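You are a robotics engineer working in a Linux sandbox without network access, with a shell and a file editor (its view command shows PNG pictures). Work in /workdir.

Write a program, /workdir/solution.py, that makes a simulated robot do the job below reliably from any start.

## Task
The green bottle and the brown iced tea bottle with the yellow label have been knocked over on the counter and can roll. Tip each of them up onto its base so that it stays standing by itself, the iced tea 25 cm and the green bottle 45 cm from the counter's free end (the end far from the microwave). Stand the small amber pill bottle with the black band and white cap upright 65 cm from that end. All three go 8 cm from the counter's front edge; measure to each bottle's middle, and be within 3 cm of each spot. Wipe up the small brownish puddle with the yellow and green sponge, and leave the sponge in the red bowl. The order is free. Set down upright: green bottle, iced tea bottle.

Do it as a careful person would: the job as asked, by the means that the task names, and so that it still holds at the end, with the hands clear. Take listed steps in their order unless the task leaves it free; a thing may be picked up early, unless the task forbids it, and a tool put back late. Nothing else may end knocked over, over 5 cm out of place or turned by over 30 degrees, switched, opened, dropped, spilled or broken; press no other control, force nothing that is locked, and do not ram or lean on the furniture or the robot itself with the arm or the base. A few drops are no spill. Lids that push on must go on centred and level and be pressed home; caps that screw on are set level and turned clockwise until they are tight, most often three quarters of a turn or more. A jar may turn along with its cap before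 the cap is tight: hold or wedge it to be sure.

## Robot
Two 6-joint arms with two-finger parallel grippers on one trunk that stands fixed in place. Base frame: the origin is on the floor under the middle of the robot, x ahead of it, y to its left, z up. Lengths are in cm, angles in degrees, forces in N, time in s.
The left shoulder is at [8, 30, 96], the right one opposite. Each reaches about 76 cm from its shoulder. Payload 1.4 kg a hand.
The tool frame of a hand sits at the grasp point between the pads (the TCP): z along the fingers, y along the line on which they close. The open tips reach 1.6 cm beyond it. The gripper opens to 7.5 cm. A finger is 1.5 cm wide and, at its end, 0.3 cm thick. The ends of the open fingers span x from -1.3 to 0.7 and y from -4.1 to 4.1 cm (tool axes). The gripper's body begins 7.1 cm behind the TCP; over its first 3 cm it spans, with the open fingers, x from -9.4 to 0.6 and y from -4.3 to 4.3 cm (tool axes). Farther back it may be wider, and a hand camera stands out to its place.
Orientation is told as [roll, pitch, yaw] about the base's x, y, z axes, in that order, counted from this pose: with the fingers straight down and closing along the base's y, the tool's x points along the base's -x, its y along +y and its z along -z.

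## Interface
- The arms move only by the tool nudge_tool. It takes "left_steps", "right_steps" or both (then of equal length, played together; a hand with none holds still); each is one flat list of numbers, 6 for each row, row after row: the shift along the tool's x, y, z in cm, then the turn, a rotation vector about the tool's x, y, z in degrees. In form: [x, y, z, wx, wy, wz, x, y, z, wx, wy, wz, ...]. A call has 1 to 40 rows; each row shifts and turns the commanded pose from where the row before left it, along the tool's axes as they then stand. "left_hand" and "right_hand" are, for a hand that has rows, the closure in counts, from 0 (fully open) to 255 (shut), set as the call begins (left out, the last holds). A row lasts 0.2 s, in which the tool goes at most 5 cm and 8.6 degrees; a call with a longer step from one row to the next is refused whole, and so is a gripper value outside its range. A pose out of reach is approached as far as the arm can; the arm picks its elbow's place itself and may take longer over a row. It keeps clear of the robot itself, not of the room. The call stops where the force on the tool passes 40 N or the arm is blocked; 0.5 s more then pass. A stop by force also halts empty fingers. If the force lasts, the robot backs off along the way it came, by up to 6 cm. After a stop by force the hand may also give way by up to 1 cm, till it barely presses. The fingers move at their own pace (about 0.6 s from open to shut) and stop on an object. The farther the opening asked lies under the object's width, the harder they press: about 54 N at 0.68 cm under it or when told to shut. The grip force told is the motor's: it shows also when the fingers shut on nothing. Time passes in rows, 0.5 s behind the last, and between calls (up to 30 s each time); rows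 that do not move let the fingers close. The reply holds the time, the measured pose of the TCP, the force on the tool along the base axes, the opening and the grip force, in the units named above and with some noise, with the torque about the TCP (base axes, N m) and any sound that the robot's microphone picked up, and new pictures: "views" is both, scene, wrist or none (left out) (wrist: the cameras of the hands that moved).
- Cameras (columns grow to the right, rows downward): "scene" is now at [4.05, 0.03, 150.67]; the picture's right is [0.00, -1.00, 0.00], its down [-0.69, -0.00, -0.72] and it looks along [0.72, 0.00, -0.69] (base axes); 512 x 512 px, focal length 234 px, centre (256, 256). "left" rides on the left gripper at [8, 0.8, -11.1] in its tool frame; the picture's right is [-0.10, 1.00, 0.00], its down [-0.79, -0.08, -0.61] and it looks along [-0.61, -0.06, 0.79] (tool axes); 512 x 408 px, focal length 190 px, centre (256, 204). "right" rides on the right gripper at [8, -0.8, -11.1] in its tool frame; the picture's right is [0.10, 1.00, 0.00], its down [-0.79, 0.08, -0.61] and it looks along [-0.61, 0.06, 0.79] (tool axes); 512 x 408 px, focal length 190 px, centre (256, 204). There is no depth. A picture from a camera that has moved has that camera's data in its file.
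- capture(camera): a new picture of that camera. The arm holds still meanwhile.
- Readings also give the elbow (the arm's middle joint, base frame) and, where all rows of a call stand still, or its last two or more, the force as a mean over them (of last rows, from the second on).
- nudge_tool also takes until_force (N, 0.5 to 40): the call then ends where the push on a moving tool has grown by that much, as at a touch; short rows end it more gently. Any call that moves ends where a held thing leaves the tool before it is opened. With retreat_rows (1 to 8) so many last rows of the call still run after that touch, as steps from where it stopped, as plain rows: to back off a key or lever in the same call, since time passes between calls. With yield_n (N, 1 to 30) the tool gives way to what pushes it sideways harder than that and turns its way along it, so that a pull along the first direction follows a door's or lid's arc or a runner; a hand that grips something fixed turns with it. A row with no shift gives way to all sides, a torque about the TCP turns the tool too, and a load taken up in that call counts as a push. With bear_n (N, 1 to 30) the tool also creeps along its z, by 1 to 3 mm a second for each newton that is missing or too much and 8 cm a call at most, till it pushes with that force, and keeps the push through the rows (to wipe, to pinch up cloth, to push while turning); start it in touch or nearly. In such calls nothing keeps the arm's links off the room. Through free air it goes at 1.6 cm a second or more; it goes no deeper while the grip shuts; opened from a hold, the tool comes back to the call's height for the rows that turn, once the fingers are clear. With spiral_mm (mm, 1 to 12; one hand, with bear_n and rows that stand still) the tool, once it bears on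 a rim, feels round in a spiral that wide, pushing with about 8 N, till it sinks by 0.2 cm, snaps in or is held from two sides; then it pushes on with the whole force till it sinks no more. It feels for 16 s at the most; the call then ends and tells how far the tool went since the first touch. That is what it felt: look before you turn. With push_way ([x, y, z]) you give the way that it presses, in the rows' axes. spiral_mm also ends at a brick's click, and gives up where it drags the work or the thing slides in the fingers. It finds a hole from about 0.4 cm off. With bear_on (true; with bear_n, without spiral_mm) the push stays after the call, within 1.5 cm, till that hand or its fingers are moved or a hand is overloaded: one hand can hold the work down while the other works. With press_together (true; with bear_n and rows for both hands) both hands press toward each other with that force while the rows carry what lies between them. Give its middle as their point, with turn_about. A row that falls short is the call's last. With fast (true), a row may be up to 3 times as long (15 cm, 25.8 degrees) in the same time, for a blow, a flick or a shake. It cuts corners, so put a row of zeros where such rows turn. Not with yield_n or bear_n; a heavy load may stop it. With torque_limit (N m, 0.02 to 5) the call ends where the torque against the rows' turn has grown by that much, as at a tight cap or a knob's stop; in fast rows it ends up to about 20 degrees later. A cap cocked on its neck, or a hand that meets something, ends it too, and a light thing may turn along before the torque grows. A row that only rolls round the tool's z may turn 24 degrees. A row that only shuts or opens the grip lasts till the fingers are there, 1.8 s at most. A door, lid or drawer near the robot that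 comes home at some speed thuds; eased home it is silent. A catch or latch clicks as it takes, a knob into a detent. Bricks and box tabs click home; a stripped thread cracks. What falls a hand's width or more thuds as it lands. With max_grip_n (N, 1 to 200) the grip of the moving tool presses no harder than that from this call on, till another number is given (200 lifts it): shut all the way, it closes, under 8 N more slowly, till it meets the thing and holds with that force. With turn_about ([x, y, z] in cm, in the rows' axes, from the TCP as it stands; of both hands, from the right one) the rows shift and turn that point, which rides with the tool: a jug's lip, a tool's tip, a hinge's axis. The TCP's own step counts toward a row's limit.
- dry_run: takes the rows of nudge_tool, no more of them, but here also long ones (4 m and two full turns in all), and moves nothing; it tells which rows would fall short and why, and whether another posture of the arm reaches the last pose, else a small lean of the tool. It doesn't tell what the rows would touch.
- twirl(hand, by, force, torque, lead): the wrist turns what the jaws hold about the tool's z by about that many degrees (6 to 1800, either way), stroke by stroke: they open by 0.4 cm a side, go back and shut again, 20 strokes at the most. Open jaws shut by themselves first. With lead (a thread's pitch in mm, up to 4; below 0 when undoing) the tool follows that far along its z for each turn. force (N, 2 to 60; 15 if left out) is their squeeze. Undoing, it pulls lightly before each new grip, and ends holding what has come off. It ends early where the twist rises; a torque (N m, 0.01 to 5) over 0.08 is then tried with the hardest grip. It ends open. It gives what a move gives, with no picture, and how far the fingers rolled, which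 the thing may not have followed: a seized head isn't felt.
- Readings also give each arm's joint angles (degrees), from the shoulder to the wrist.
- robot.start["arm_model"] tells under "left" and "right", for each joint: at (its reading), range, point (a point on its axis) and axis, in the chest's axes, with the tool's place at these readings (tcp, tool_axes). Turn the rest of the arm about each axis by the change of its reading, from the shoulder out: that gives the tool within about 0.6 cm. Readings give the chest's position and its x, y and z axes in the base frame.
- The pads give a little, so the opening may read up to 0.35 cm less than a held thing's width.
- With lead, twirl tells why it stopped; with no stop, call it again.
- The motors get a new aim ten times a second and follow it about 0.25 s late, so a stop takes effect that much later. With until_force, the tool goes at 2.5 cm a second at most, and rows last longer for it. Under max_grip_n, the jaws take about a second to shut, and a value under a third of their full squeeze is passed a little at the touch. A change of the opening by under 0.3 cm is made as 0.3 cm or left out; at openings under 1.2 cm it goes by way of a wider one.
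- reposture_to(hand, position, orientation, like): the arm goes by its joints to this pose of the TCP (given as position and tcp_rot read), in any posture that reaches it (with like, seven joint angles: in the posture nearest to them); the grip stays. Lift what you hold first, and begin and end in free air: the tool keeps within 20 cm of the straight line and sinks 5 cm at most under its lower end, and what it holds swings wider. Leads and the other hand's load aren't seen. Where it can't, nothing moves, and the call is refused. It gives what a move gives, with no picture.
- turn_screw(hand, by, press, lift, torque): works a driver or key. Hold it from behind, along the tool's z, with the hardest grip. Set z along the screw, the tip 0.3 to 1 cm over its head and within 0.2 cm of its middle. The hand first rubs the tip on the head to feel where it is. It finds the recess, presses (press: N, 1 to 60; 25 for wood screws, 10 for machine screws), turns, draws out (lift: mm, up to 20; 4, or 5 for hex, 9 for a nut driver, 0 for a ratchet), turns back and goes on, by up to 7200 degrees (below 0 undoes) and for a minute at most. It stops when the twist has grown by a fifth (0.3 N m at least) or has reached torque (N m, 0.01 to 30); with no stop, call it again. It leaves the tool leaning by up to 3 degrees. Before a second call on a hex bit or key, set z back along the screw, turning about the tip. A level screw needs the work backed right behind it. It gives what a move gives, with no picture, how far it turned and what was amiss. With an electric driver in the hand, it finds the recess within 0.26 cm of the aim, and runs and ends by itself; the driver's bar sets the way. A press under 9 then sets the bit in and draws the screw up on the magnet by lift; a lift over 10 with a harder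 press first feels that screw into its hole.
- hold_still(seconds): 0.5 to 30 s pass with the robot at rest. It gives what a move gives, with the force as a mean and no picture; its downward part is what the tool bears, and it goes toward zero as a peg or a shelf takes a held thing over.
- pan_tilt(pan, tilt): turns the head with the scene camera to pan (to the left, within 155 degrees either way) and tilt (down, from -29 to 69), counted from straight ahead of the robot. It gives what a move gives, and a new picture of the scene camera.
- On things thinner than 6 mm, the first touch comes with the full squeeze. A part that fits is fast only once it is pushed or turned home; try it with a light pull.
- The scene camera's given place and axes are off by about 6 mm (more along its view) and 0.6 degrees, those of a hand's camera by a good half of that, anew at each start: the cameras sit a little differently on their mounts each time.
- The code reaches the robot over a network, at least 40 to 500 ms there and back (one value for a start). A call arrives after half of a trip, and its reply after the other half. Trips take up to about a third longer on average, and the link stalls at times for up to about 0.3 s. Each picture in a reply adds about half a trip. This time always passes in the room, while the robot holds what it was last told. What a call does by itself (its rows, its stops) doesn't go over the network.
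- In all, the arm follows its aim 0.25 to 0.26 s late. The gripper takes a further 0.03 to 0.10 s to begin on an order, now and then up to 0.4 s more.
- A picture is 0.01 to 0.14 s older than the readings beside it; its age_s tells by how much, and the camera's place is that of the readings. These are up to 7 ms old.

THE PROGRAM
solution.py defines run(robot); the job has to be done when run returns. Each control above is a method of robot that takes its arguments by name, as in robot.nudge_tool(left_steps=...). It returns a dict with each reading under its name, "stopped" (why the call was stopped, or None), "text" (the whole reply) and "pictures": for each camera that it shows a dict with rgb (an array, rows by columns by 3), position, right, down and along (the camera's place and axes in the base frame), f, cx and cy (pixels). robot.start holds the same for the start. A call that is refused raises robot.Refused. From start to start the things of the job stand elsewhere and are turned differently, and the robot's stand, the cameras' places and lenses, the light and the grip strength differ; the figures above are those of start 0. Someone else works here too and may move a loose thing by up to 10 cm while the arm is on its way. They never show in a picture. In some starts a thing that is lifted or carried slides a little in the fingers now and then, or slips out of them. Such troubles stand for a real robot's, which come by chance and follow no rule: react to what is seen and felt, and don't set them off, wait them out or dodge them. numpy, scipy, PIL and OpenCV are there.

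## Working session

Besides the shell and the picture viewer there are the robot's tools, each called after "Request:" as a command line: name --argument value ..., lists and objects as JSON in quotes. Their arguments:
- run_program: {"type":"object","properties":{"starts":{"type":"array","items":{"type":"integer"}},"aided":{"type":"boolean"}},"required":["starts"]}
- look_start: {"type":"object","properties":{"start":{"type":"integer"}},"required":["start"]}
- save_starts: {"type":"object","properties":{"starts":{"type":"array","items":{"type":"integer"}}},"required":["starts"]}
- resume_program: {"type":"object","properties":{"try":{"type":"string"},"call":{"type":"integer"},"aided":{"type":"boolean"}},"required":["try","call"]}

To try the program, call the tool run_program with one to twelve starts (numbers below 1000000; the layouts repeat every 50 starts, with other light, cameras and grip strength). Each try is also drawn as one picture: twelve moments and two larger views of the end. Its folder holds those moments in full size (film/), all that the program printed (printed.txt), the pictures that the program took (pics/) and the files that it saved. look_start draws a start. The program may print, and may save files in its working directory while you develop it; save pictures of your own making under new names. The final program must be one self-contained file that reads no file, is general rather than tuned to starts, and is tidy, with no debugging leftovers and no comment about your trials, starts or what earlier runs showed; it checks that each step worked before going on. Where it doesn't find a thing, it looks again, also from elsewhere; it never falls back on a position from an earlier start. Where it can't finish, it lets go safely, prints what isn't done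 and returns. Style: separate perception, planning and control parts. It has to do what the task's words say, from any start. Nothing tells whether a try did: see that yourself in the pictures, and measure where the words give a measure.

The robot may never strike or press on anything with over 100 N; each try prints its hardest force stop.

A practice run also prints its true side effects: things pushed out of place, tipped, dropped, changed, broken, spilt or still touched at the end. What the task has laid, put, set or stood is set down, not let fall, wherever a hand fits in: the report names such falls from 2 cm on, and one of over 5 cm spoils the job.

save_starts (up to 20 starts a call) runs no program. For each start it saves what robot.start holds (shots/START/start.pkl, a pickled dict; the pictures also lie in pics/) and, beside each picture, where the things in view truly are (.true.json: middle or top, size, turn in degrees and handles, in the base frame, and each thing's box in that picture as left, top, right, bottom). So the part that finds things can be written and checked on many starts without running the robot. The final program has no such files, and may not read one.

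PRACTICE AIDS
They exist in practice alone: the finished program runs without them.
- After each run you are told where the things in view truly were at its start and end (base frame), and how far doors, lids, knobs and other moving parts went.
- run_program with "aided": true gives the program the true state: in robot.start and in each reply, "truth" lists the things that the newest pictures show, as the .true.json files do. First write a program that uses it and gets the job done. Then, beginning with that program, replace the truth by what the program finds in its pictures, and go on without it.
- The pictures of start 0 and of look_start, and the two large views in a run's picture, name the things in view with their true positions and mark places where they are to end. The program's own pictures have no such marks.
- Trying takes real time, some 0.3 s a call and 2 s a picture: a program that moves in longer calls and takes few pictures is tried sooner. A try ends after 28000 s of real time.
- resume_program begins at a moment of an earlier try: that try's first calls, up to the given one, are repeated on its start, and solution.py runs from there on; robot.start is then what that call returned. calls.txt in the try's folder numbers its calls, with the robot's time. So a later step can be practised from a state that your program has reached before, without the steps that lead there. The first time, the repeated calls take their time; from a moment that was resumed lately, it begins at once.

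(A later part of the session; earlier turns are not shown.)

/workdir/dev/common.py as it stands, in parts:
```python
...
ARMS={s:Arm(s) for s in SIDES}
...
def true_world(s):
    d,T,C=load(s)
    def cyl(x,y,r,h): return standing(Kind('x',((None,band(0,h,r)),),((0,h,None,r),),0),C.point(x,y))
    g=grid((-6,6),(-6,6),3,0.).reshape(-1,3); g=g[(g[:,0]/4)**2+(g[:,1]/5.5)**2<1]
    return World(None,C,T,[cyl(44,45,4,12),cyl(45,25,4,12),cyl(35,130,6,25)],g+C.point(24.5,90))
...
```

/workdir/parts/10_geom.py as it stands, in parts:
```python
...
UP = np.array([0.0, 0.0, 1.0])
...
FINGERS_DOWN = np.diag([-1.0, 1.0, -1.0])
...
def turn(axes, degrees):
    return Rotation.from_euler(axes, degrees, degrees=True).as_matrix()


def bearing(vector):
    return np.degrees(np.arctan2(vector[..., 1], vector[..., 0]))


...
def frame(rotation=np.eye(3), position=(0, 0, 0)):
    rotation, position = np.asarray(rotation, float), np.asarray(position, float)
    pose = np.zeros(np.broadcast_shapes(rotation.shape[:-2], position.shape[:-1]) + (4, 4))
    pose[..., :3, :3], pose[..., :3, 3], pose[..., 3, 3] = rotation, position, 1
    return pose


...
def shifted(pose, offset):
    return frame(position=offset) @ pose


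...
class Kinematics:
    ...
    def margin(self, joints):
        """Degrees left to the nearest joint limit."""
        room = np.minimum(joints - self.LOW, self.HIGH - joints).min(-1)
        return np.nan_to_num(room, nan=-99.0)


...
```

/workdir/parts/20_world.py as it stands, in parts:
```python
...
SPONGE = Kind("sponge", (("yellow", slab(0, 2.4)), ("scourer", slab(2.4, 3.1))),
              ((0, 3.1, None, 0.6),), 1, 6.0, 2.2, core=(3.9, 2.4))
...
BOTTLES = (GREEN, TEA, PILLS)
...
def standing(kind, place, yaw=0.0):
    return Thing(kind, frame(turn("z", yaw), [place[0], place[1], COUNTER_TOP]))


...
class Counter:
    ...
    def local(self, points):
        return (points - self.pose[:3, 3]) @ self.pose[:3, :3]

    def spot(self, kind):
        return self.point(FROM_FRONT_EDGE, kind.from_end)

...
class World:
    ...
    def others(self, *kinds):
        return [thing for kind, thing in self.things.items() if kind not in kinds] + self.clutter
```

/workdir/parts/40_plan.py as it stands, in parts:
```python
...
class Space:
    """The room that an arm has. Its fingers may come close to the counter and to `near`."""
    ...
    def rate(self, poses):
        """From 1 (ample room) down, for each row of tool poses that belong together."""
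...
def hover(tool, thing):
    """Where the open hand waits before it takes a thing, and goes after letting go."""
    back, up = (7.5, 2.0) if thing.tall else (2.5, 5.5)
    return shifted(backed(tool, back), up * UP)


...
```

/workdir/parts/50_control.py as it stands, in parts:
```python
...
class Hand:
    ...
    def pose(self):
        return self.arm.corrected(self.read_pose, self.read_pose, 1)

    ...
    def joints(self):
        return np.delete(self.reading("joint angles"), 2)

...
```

```bash
cd /workdir; cat > /tmp/a.py <<'E'
import sys; sys.path.insert(0,'/workdir/dev')
from common import *
for s in (21,34,41,15,32,48,4,45,19,36,10,5,23):
    w=true_world(s); t=w.things[SPONGE]
    for k in BOTTLES: w.things[k]=standing(k,w.counter.spot(k))
    for a in ARMS.values():
        d=t.middle-a.base
        if np.hypot(*d[:2])>72: continue
        print(s,a.side,t.middle,'r %.0f rel yaw %.0f'%(np.hypot(*d[:2]),(bearing(t.pose[:3,0])-bearing(d)+90)%180-90), 'local',w.counter.local(t.middle))
        for extra in ((0,),(0,)),((-15,0,15),(0,)),((0,),(-15,0,15)),((-15,0,15),(-15,0,15)):
            yaw,dy,roll,tilt,off=np.transpose(list(product(bearing(t.pose[:3,0])+np.array([0,180]),*extra,np.arange(-55,56,5),(-2.5,0,2.5))))
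            P=frame(turn('yxz',np.stack([-tilt,roll,yaw+dy],1))@FINGERS_DOWN,t.pose[:3,3]+2.6*UP+off[:,None]*t.pose[:3,0])
            PP=np.stack([P,hover(P,t),shifted(P,3*UP)],1)
            r=Space(a,w.counter,w.others(SPONGE),[]).rate(PP); n=r.argmax(); m=a.margin(a.joints(PP)).min(1)
            print('   ',extra,'best %.2f'%r[n],'n',(r>.25).sum(),dy[n],roll[n],tilt[n],off[n],a.joints(P[n]),'best margin %.0f'%m.max(),a.joints(P[m.argmax()]))
E
python3 /tmp/a.py
```

```text
21 left [42.1  41.3  94.05] r 38 rel yaw -87 local [14.1  86.3   1.55]
    ((0,), (0,)) best -0.21 n 0 0.0 0.0 -25.0 2.5 [-30.22  26.8   85.8   71.74  65.36  79.69] best margin -3 [-30.22  26.8   85.8   71.74  65.36  79.69]
    ((-15, 0, 15), (0,)) best 1.00 n 34 15.0 0.0 -40.0 2.5 [-35.3   20.73 102.19  56.61  50.    90.72] best margin 15 [-38.69  25.38 105.35  53.32  35.1   85.06]
    ((0,), (-15, 0, 15)) best 0.37 n 2 0.0 15.0 50.0 2.5 [ -29.39   15.92  100.04   59.36   38.53 -103.3 ] best margin 19 [-27.19  12.46 102.88  51.4   73.45  83.62]
    ((-15, 0, 15), (-15, 0, 15)) best 1.00 n 45 15.0 0.0 -40.0 2.5 [-35.3   20.73 102.19  56.61  50.    90.72] best margin 32 [-38.82  19.11 115.26  34.81  34.34  84.92]
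34 left [44.8  20.5  94.05] r 40 rel yaw -90 local [11.8  80.5   1.55]
    ((0,), (0,)) best -0.65 n 0 0.0 0.0 -20.0 2.5 [ 3.36 31.79 76.14 75.76 70.33 79.15] best margin -8 [ 3.36 31.79 76.14 75.76 70.33 79.15]
    ((-15, 0, 15), (0,)) best 0.70 n 16 15.0 0.0 -40.0 2.5 [-3.21 26.85 93.36 61.28 50.02 87.67] best margin 9 [-5.49 29.76 95.21 59.85 40.17 83.7 ]
    ((0,), (-15, 0, 15)) best 0.24 n 0 0.0 15.0 -50.0 -2.5 [ 32.7   35.78  86.3   66.51 141.1  -59.73] best margin 17 [ 6.29 16.59 96.14 53.64 78.2  82.81]
    ((-15, 0, 15), (-15, 0, 15)) best 0.70 n 24 15.0 0.0 -40.0 2.5 [-3.21 26.85 93.36 61.28 50.02 87.67] best margin 28 [ -4.62  20.13 107.22  40.8   44.26  85.58]
34 right [44.8  20.5  94.05] r 64 rel yaw 24 local [11.8  80.5   1.55]
    ((0,), (0,)) best -1.73 n 0 0.0 0.0 55.0 0.0 [ 47.65  51.75  50.84  26.03  66.77 -17.49] best margin 29 [ 46.31  44.92  62.92  21.15  65.73 -18.4 ]
    ((-15, 0, 15), (0,)) best 0.13 n 0 15.0 0.0 55.0 2.5 [ 43.85  52.95  47.03  36.09  52.79 -32.12] best margin 38 [49.35 41.46 69.67 14.48 80.13 -7.  ]
    ((0,), (-15, 0, 15)) best -0.79 n 0 0.0 -15.0 55.0 -2.5 [ 52.06  53.13  50.3   21.02  78.3  -26.03] best margin 42 [ 49.69  40.04  73.3   11.42  76.35 -27.41]
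    ((-15, 0, 15), (-15, 0, 15)) best 0.21 n 0 -15.0 -15.0 55.0 -2.5 [ 55.25  53.28  50.22  20.21  93.4  -15.85] best margin 43 [ 53.17  39.83  73.92   9.91  91.68 -17.  ]
41 left [39.8  26.4  94.05] r 34 rel yaw 88 local [ 6.8  96.4   1.55]
    ((0,), (0,)) best 0.00 n 0 0.0 0.0 -20.0 -2.5 [ 18.33  17.96  96.09  69.57 109.68 -79.35] best margin 0 [ 18.33  17.96  96.09  69.57 109.68 -79.35]
    ((-15, 0, 15), (0,)) best 0.97 n 55 -15.0 0.0 -40.0 -2.5 [ 26.15  14.6  110.41  57.37 129.94 -86.3 ] best margin 12 [ 28.85  18.24 112.14  56.18 139.68 -81.43]
    ((0,), (-15, 0, 15)) best 0.36 n 1 0.0 -15.0 50.0 -2.5 [ 19.66   9.32 108.13  61.41 141.61 107.83] best margin 19 [ 14.79   3.53 111.63  51.05 101.61 -83.61]
    ((-15, 0, 15), (-15, 0, 15)) best 0.97 n 64 -15.0 0.0 -40.0 -2.5 [ 26.15  14.6  110.41  57.37 129.94 -86.3 ] best margin 28 [ 26.39   5.88 122.14  39.53 130.73 -86.07]
41 right [39.8  26.4  94.05] r 66 rel yaw 23 local [ 6.8  96.4   1.55]
    ((0,), (0,)) best 0.21 n 0 0.0 0.0 55.0 2.5 [ 53.45  50.74  52.71  25.03  67.2  -17.12] best margin 17 [ 53.45  50.74  52.71  25.03  67.2  -17.12]
    ((-15, 0, 15), (0,)) best 0.71 n 1 -15.0 0.0 50.0 2.5 [56.64 52.26 47.4  30.77 82.31 -6.5 ] best margin 27 [56.41 46.95 60.2  18.29 81.59 -5.94]
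    ((0,), (-15, 0, 15)) best 0.37 n 3 0.0 -15.0 50.0 2.5 [ 57.53  49.05  54.63  25.31  80.7  -26.74] best margin 32 [ 56.76  45.24  64.43  14.85  77.84 -26.36]
    ((-15, 0, 15), (-15, 0, 15)) best 0.71 n 10 -15.0 0.0 50.0 2.5 [56.64 52.26 47.4  30.77 82.31 -6.5 ] best margin 32 [ 60.1   45.29  64.55  13.86  93.06 -16.07]
15 left [40.3  47.3  94.05] r 38 rel yaw -80 local [ 7.3  97.3   1.55]
    ((0,), (0,)) best 0.25 n 1 0.0 0.0 -40.0 2.5 [-44.13  28.56  90.88  66.61  50.38  80.55] best margin 3 [-44.13  28.56  90.88  66.61  50.38  80.55]
    ((-15, 0, 15), (0,)) best 1.00 n 46 15.0 0.0 35.0 2.5 [-31.35  16.79  93.44  55.98  57.51 -65.44] best margin 23 [-39.3   13.94 104.31  44.47  36.92 -68.75]
    ((0,), (-15, 0, 15)) best 0.37 n 6 0.0 15.0 50.0 2.5 [-37.99  12.92 104.28  49.11  39.72 -91.7 ] best margin 23 [-41.63  15.53 105.09  47.11  58.88  84.63]
    ((-15, 0, 15), (-15, 0, 15)) best 1.00 n 60 15.0 0.0 35.0 2.5 [-31.35  16.79  93.44  55.98  57.51 -65.44] best margin 40 [-35.77   3.91 116.7   28.45  46.38 -68.29]
32 left [33.9  22.   94.05] r 29 rel yaw 86 local [ 5.9  87.    1.55]
    ((0,), (0,)) best 0.19 n 0 0.0 0.0 -15.0 -2.5 [ 27.91   6.08 108.72  67.4  104.84 -81.45] best margin 2 [ 27.91   6.08 108.72  67.4  104.84 -81.45]
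    ((-15, 0, 15), (0,)) best 0.89 n 63 -15.0 0.0 -40.0 -2.5 [ 39.68   5.   121.89  57.31 129.82 -83.45] best margin 11 [ 41.39   7.08 122.8   56.82 134.61 -80.52]
    ((0,), (-15, 0, 15)) best 0.23 n 0 0.0 -15.0 45.0 -2.5 [ 29.36  -3.9  120.26  58.52 136.71 103.74] best margin 18 [  9.71  -9.44 120.63  51.49 102.23  80.18]
    ((-15, 0, 15), (-15, 0, 15)) best 0.89 n 71 -15.0 0.0 -40.0 -2.5 [ 39.68   5.   121.89  57.31 129.82 -83.45] best margin 25 [ 20.39 -14.16 127.33  43.16 120.24  74.01]
32 right [33.9  22.   94.05] r 59 rel yaw 9 local [ 5.9  87.    1.55]
    ((0,), (0,)) best 1.00 n 6 0.0 0.0 40.0 2.5 [60.09 41.21 61.38 37.86 83.43 -7.89] best margin 56 [59.24 29.93 88.39  7.2  80.92 -6.42]
    ((-15, 0, 15), (0,)) best 1.00 n 20 -15.0 0.0 40.0 2.5 [62.31 40.98 61.82 37.41 94.47  5.34] best margin 57 [62.88 29.7  88.8   6.73 96.17  4.34]
    ((0,), (-15, 0, 15)) best 1.00 n 15 0.0 0.0 40.0 2.5 [60.09 41.21 61.38 37.86 83.43 -7.89] best margin 60 [ 63.49  28.88  91.5    3.31  92.84 -16.22]
    ((-15, 0, 15), (-15, 0, 15)) best 1.00 n 47 -15.0 0.0 40.0 2.5 [62.31 40.98 61.82 37.41 94.47  5.34] best margin 60 [ 63.49  28.88  91.5    3.31  92.84 -16.22]
48 left [38.1  21.5  94.05] r 33 rel yaw 85 local [10.1  86.5   1.55]
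    ((0,), (0,)) best 0.14 n 0 0.0 0.0 -25.0 -2.5 [ 29.47  16.67  99.92  67.95 114.61 -79.19] best margin 2 [ 29.47  16.67  99.92  67.95 114.61 -79.19]
    ((-15, 0, 15), (0,)) best 1.00 n 47 -15.0 0.0 -35.0 -2.5 [ 33.66  10.29 112.87  56.14 124.99 -91.22] best margin 15 [ 38.19  15.03 116.36  52.82 139.87 -84.5 ]
    ((0,), (-15, 0, 15)) best 0.37 n 1 0.0 -15.0 50.0 -2.5 [ 28.57   6.12 111.84  57.83 141.5  103.91] best margin 20 [ 26.02   2.45 114.27  50.03 106.56 -83.58]
    ((-15, 0, 15), (-15, 0, 15)) best 1.00 n 54 -15.0 0.0 -35.0 -2.5 [ 33.66  10.29 112.87  56.14 124.99 -91.22] best margin 31 [ 37.07   5.15 126.03  36.18 135.58 -86.67]
48 right [38.1  21.5  94.05] r 61 rel yaw 12 local [10.1  86.5   1.55]
    ((0,), (0,)) best 0.80 n 6 0.0 0.0 50.0 -2.5 [56.38 51.62 48.47 30.75 79.34 -9.09] best margin 50 [54.57 34.17 81.59 10.28 77.13 -9.2 ]
    ((-15, 0, 15), (0,)) best 1.00 n 13 -15.0 0.0 45.0 2.5 [57.92 40.55 65.14 29.33 91.82  1.82] best margin 52 [58.06 33.3  83.22  8.5  92.22  1.56]
    ((0,), (-15, 0, 15)) best 0.80 n 13 0.0 0.0 50.0 -2.5 [56.38 51.62 48.47 30.75 79.34 -9.09] best margin 55 [ 58.59  32.33  86.15   5.17  88.77 -18.93]
    ((-15, 0, 15), (-15, 0, 15)) best 1.00 n 33 -15.0 0.0 45.0 2.5 [57.92 40.55 65.14 29.33 91.82  1.82] best margin 55 [ 58.59  32.33  86.15   5.17  88.77 -18.93]
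4 left [39.9   9.2  94.05] r 40 rel yaw -76 local [11.9  74.2   1.55]
    ((0,), (0,)) best 0.61 n 7 0.0 0.0 -45.0 2.5 [13.46 29.93 91.71 62.32 45.14 84.39] best margin 7 [12.43 31.56 92.42 61.96 40.26 82.24]
    ((-15, 0, 15), (0,)) best 1.00 n 45 15.0 0.0 35.0 0.0 [ 23.53  18.44  91.28  56.12  57.65 -64.78] best margin 30 [ 19.79  14.19 104.61  38.12  38.57 -61.41]
    ((0,), (-15, 0, 15)) best 0.61 n 13 0.0 0.0 -45.0 2.5 [13.46 29.93 91.71 62.32 45.14 84.39] best margin 27 [ 14.46  19.64 104.95  42.87  49.29  86.21]
    ((-15, 0, 15), (-15, 0, 15)) best 1.00 n 58 15.0 0.0 35.0 0.0 [ 23.53  18.44  91.28  56.12  57.65 -64.78] best margin 45 [ 23.68   5.19 115.97  23.97  49.18 -62.44]
4 right [39.9   9.2  94.05] r 52 rel yaw 23 local [11.9  74.2   1.55]
    ((0,), (0,)) best 0.24 n 0 0.0 0.0 25.0 2.5 [ 46.45  39.63  58.39  59.26  79.28 -23.96] best margin 63 [ 43.1   22.34  98.8    7.66  66.23 -17.96]
    ((-15, 0, 15), (0,)) best 0.45 n 2 15.0 0.0 45.0 -2.5 [ 43.86  37.33  68.76  38.05  60.75 -34.06] best margin 70 [ 46.87  19.99 102.92   2.57  81.25  -6.19]
    ((0,), (-15, 0, 15)) best 0.24 n 0 0.0 0.0 25.0 2.5 [ 46.45  39.63  58.39  59.26  79.28 -23.96] best margin 70 [ 47.31  19.09 105.46   0.01  77.57 -26.55]
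    ((-15, 0, 15), (-15, 0, 15)) best 0.45 n 3 15.0 0.0 45.0 -2.5 [ 43.86  37.33  68.76  38.05  60.75 -34.06] best margin 70 [ 46.87  19.99 102.92   2.57  81.25  -6.19]
45 left [37.1  28.7  94.05] r 31 rel yaw -81 local [ 4.1  78.7   1.55]
    ((0,), (0,)) best 0.40 n 9 0.0 0.0 -30.0 2.5 [-15.42  11.95 108.28  64.58  60.35  80.35] best margin 5 [-15.42  11.95 108.28  64.58  60.35  80.35]
    ((-15, 0, 15), (0,)) best 1.00 n 60 15.0 0.0 30.0 2.5 [ -0.76   2.63 108.94  56.59  62.23 -65.78] best margin 19 [-23.81  10.36 125.87  46.29  35.04  86.93]
    ((0,), (-15, 0, 15)) best 0.40 n 12 0.0 0.0 -30.0 2.5 [-15.42  11.95 108.28  64.58  60.35  80.35] best margin 21 [-14.17  -0.31 120.87  47.8   63.36  82.3 ]
    ((-15, 0, 15), (-15, 0, 15)) best 1.00 n 70 15.0 0.0 30.0 2.5 [ -0.76   2.63 108.94  56.59  62.23 -65.78] best margin 34 [-12.25 -10.47 131.74  31.45  38.56 -74.71]
45 right [37.1  28.7  94.05] r 66 rel yaw 35 local [ 4.1  78.7   1.55]
    ((0,), (0,)) best -2.17 n 0 0.0 0.0 -45.0 2.5 [ 51.29  55.3   51.21  38.58  59.56 144.02] best margin -26 [ 51.29  55.3   51.21  38.58  59.56 144.02]
    ((-15, 0, 15), (0,)) best -0.18 n 0 -15.0 0.0 55.0 2.5 [ 56.56  53.23  48.31  26.26  69.36 -15.29] best margin 12 [ 56.56  53.23  48.31  26.26  69.36 -15.29]
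    ((0,), (-15, 0, 15)) best -0.03 n 0 0.0 -15.0 55.0 0.0 [ 58.39  58.43  39.79  28.89  66.69 -34.78] best margin 19 [ 56.72  50.88  53.68  23.    65.36 -35.88]
    ((-15, 0, 15), (-15, 0, 15)) best 0.37 n 3 -15.0 -15.0 50.0 2.5 [ 60.6   52.24  48.92  27.58  82.81 -25.02] best margin 27 [ 59.89  47.77  60.06  16.39  80.13 -24.76]
19 left [37.7  50.1  94.05] r 38 rel yaw 75 local [  4.7  100.1    1.55]
    ((0,), (0,)) best 0.71 n 16 0.0 0.0 -40.0 -2.5 [-14.47  23.88  97.75  61.02 129.93 -85.89] best margin 9 [-12.1   27.12  99.32  60.1  139.68 -81.45]
    ((-15, 0, 15), (0,)) best 1.00 n 61 -15.0 0.0 -40.0 -2.5 [ -14.96   13.11  112.57   44.16  128.9  -105.93] best margin 31 [-19.92   9.43 110.42  37.15 141.45  61.51]
    ((0,), (-15, 0, 15)) best 0.71 n 19 0.0 0.0 -40.0 -2.5 [-14.47  23.88  97.75  61.02 129.93 -85.89] best margin 27 [-14.23  15.14 110.94  41.73 130.8  -85.67]
    ((-15, 0, 15), (-15, 0, 15)) best 1.00 n 71 -15.0 0.0 -40.0 -2.5 [ -14.96   13.11  112.57   44.16  128.9  -105.93] best margin 45 [-24.1    0.28 121.15  23.53 130.69  62.2 ]
36 left [45.6  56.7  94.05] r 48 rel yaw 66 local [12.6  96.7   1.55]
    ((0,), (0,)) best 1.00 n 15 0.0 0.0 -40.0 -2.5 [ -20.22   38.17   75.7    57.39  129.19 -103.67] best margin 18 [-14.3   39.72  82.34  51.37 144.73 -98.03]
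    ((-15, 0, 15), (0,)) best 1.00 n 30 0.0 0.0 -40.0 -2.5 [ -20.22   38.17   75.7    57.39  129.19 -103.67] best margin 42 [-25.4   25.31  91.39  27.19 134.76  43.98]
    ((0,), (-15, 0, 15)) best 1.00 n 18 0.0 0.0 -40.0 -2.5 [ -20.22   38.17   75.7    57.39  129.19 -103.67] best margin 38 [-25.09  24.8   92.65  29.47 138.61  67.14]
    ((-15, 0, 15), (-15, 0, 15)) best 1.00 n 44 0.0 0.0 -40.0 -2.5 [ -20.22   38.17   75.7    57.39  129.19 -103.67] best margin 54 [-29.55  18.83 100.75  17.65 122.23  49.24]
10 left [41.9  34.7  94.05] r 36 rel yaw -75 local [ 8.9  84.7   1.55]
    ((0,), (0,)) best 0.80 n 19 0.0 0.0 -40.0 2.5 [-26.05  21.01 101.82  59.84  50.07  85.85] best margin 10 [-28.51  24.39 103.41  58.88  40.33  81.26]
    ((-15, 0, 15), (0,)) best 1.00 n 67 15.0 0.0 30.0 0.0 [-13.99  11.83  98.61  56.41  62.79 -62.93] best margin 31 [-20.37   6.45 113.87  36.44  38.63 -61.2 ]
    ((0,), (-15, 0, 15)) best 0.80 n 25 0.0 0.0 -40.0 2.5 [-26.05  21.01 101.82  59.84  50.07  85.85] best margin 28 [-26.3   12.32 114.51  41.01  49.19  85.61]
    ((-15, 0, 15), (-15, 0, 15)) best 1.00 n 82 15.0 0.0 30.0 0.0 [-13.99  11.83  98.61  56.41  62.79 -62.93] best margin 45 [-15.97  -2.78 124.19  23.26  49.55 -61.75]
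5 left [41.1  37.6  94.05] r 36 rel yaw 74 local [ 8.1  87.6   1.55]
    ((0,), (0,)) best 0.86 n 24 0.0 0.0 -40.0 -2.5 [  6.54  20.08 103.11  59.09 129.95 -86.45] best margin 11 [  9.03  23.43 104.8   57.95 139.72 -81.92]
    ((-15, 0, 15), (0,)) best 1.00 n 68 -15.0 0.0 -35.0 0.0 [   8.91   10.01  113.33   49.8   124.4  -102.03] best margin 32 [  0.74   5.52 114.99  35.6  141.15  60.37]
    ((0,), (-15, 0, 15)) best 0.86 n 27 0.0 0.0 -40.0 -2.5 [  6.54  20.08 103.11  59.09 129.95 -86.45] best margin 28 [  8.16  13.72 115.7   39.89 135.97 -83.96]
    ((-15, 0, 15), (-15, 0, 15)) best 1.00 n 79 -15.0 0.0 -35.0 0.0 [   8.91   10.01  113.33   49.8   124.4  -102.03] best margin 46 [ -3.77  -3.63 125.08  22.75 130.05  61.01]
23 left [39.1  23.5  94.05] r 34 rel yaw 69 local [11.1  78.5   1.55]
    ((0,), (0,)) best 0.76 n 24 0.0 0.0 30.0 -2.5 [ 14.35  10.3  100.26  59.36 118.41  69.52] best margin 17 [ 34.95  18.05 115.9   49.86 144.91 -85.35]
    ((-15, 0, 15), (0,)) best 1.00 n 51 -15.0 0.0 25.0 -2.5 [ 11.33   8.36 102.12  54.21 110.01  51.33] best margin 37 [ 24.39  -1.66 123.14  29.47 139.    53.65]
    ((0,), (-15, 0, 15)) best 0.76 n 27 0.0 0.0 30.0 -2.5 [ 14.35  10.3  100.26  59.36 118.41  69.52] best margin 33 [ 22.55  -2.54 122.42  34.83 136.63  76.25]
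    ((-15, 0, 15), (-15, 0, 15)) best 1.00 n 58 -15.0 0.0 25.0 -2.5 [ 11.33   8.36 102.12  54.21 110.01  51.33] best margin 45 [ 16.25  -9.32 128.5   23.47 120.77  54.59]
23 right [39.1  23.5  94.05] r 63 rel yaw -1 local [11.1  78.5   1.55]
    ((0,), (0,)) best 0.22 n 0 0.0 0.0 45.0 2.5 [58.37 47.1  53.87 34.04 90.46  0.46] best margin 43 [58.4  38.36 75.02 11.62 90.55  0.39]
    ((-15, 0, 15), (0,)) best 0.72 n 3 -15.0 0.0 50.0 0.0 [ 61.1   51.7   48.2   31.59 103.98  12.05] best margin 43 [58.4  38.36 75.02 11.62 90.55  0.39]
    ((0,), (-15, 0, 15)) best 0.37 n 2 0.0 -15.0 50.0 2.5 [ 62.5   42.5   65.95  21.19 103.27  -8.51] best margin 44 [54.45 38.66 75.71 10.03 78.76 10.51]
    ((-15, 0, 15), (-15, 0, 15)) best 0.72 n 8 -15.0 0.0 50.0 0.0 [ 61.1   51.7   48.2   31.59 103.98  12.05] best margin 47 [57.92 37.19 78.3   8.26 94.1  20.85]
```

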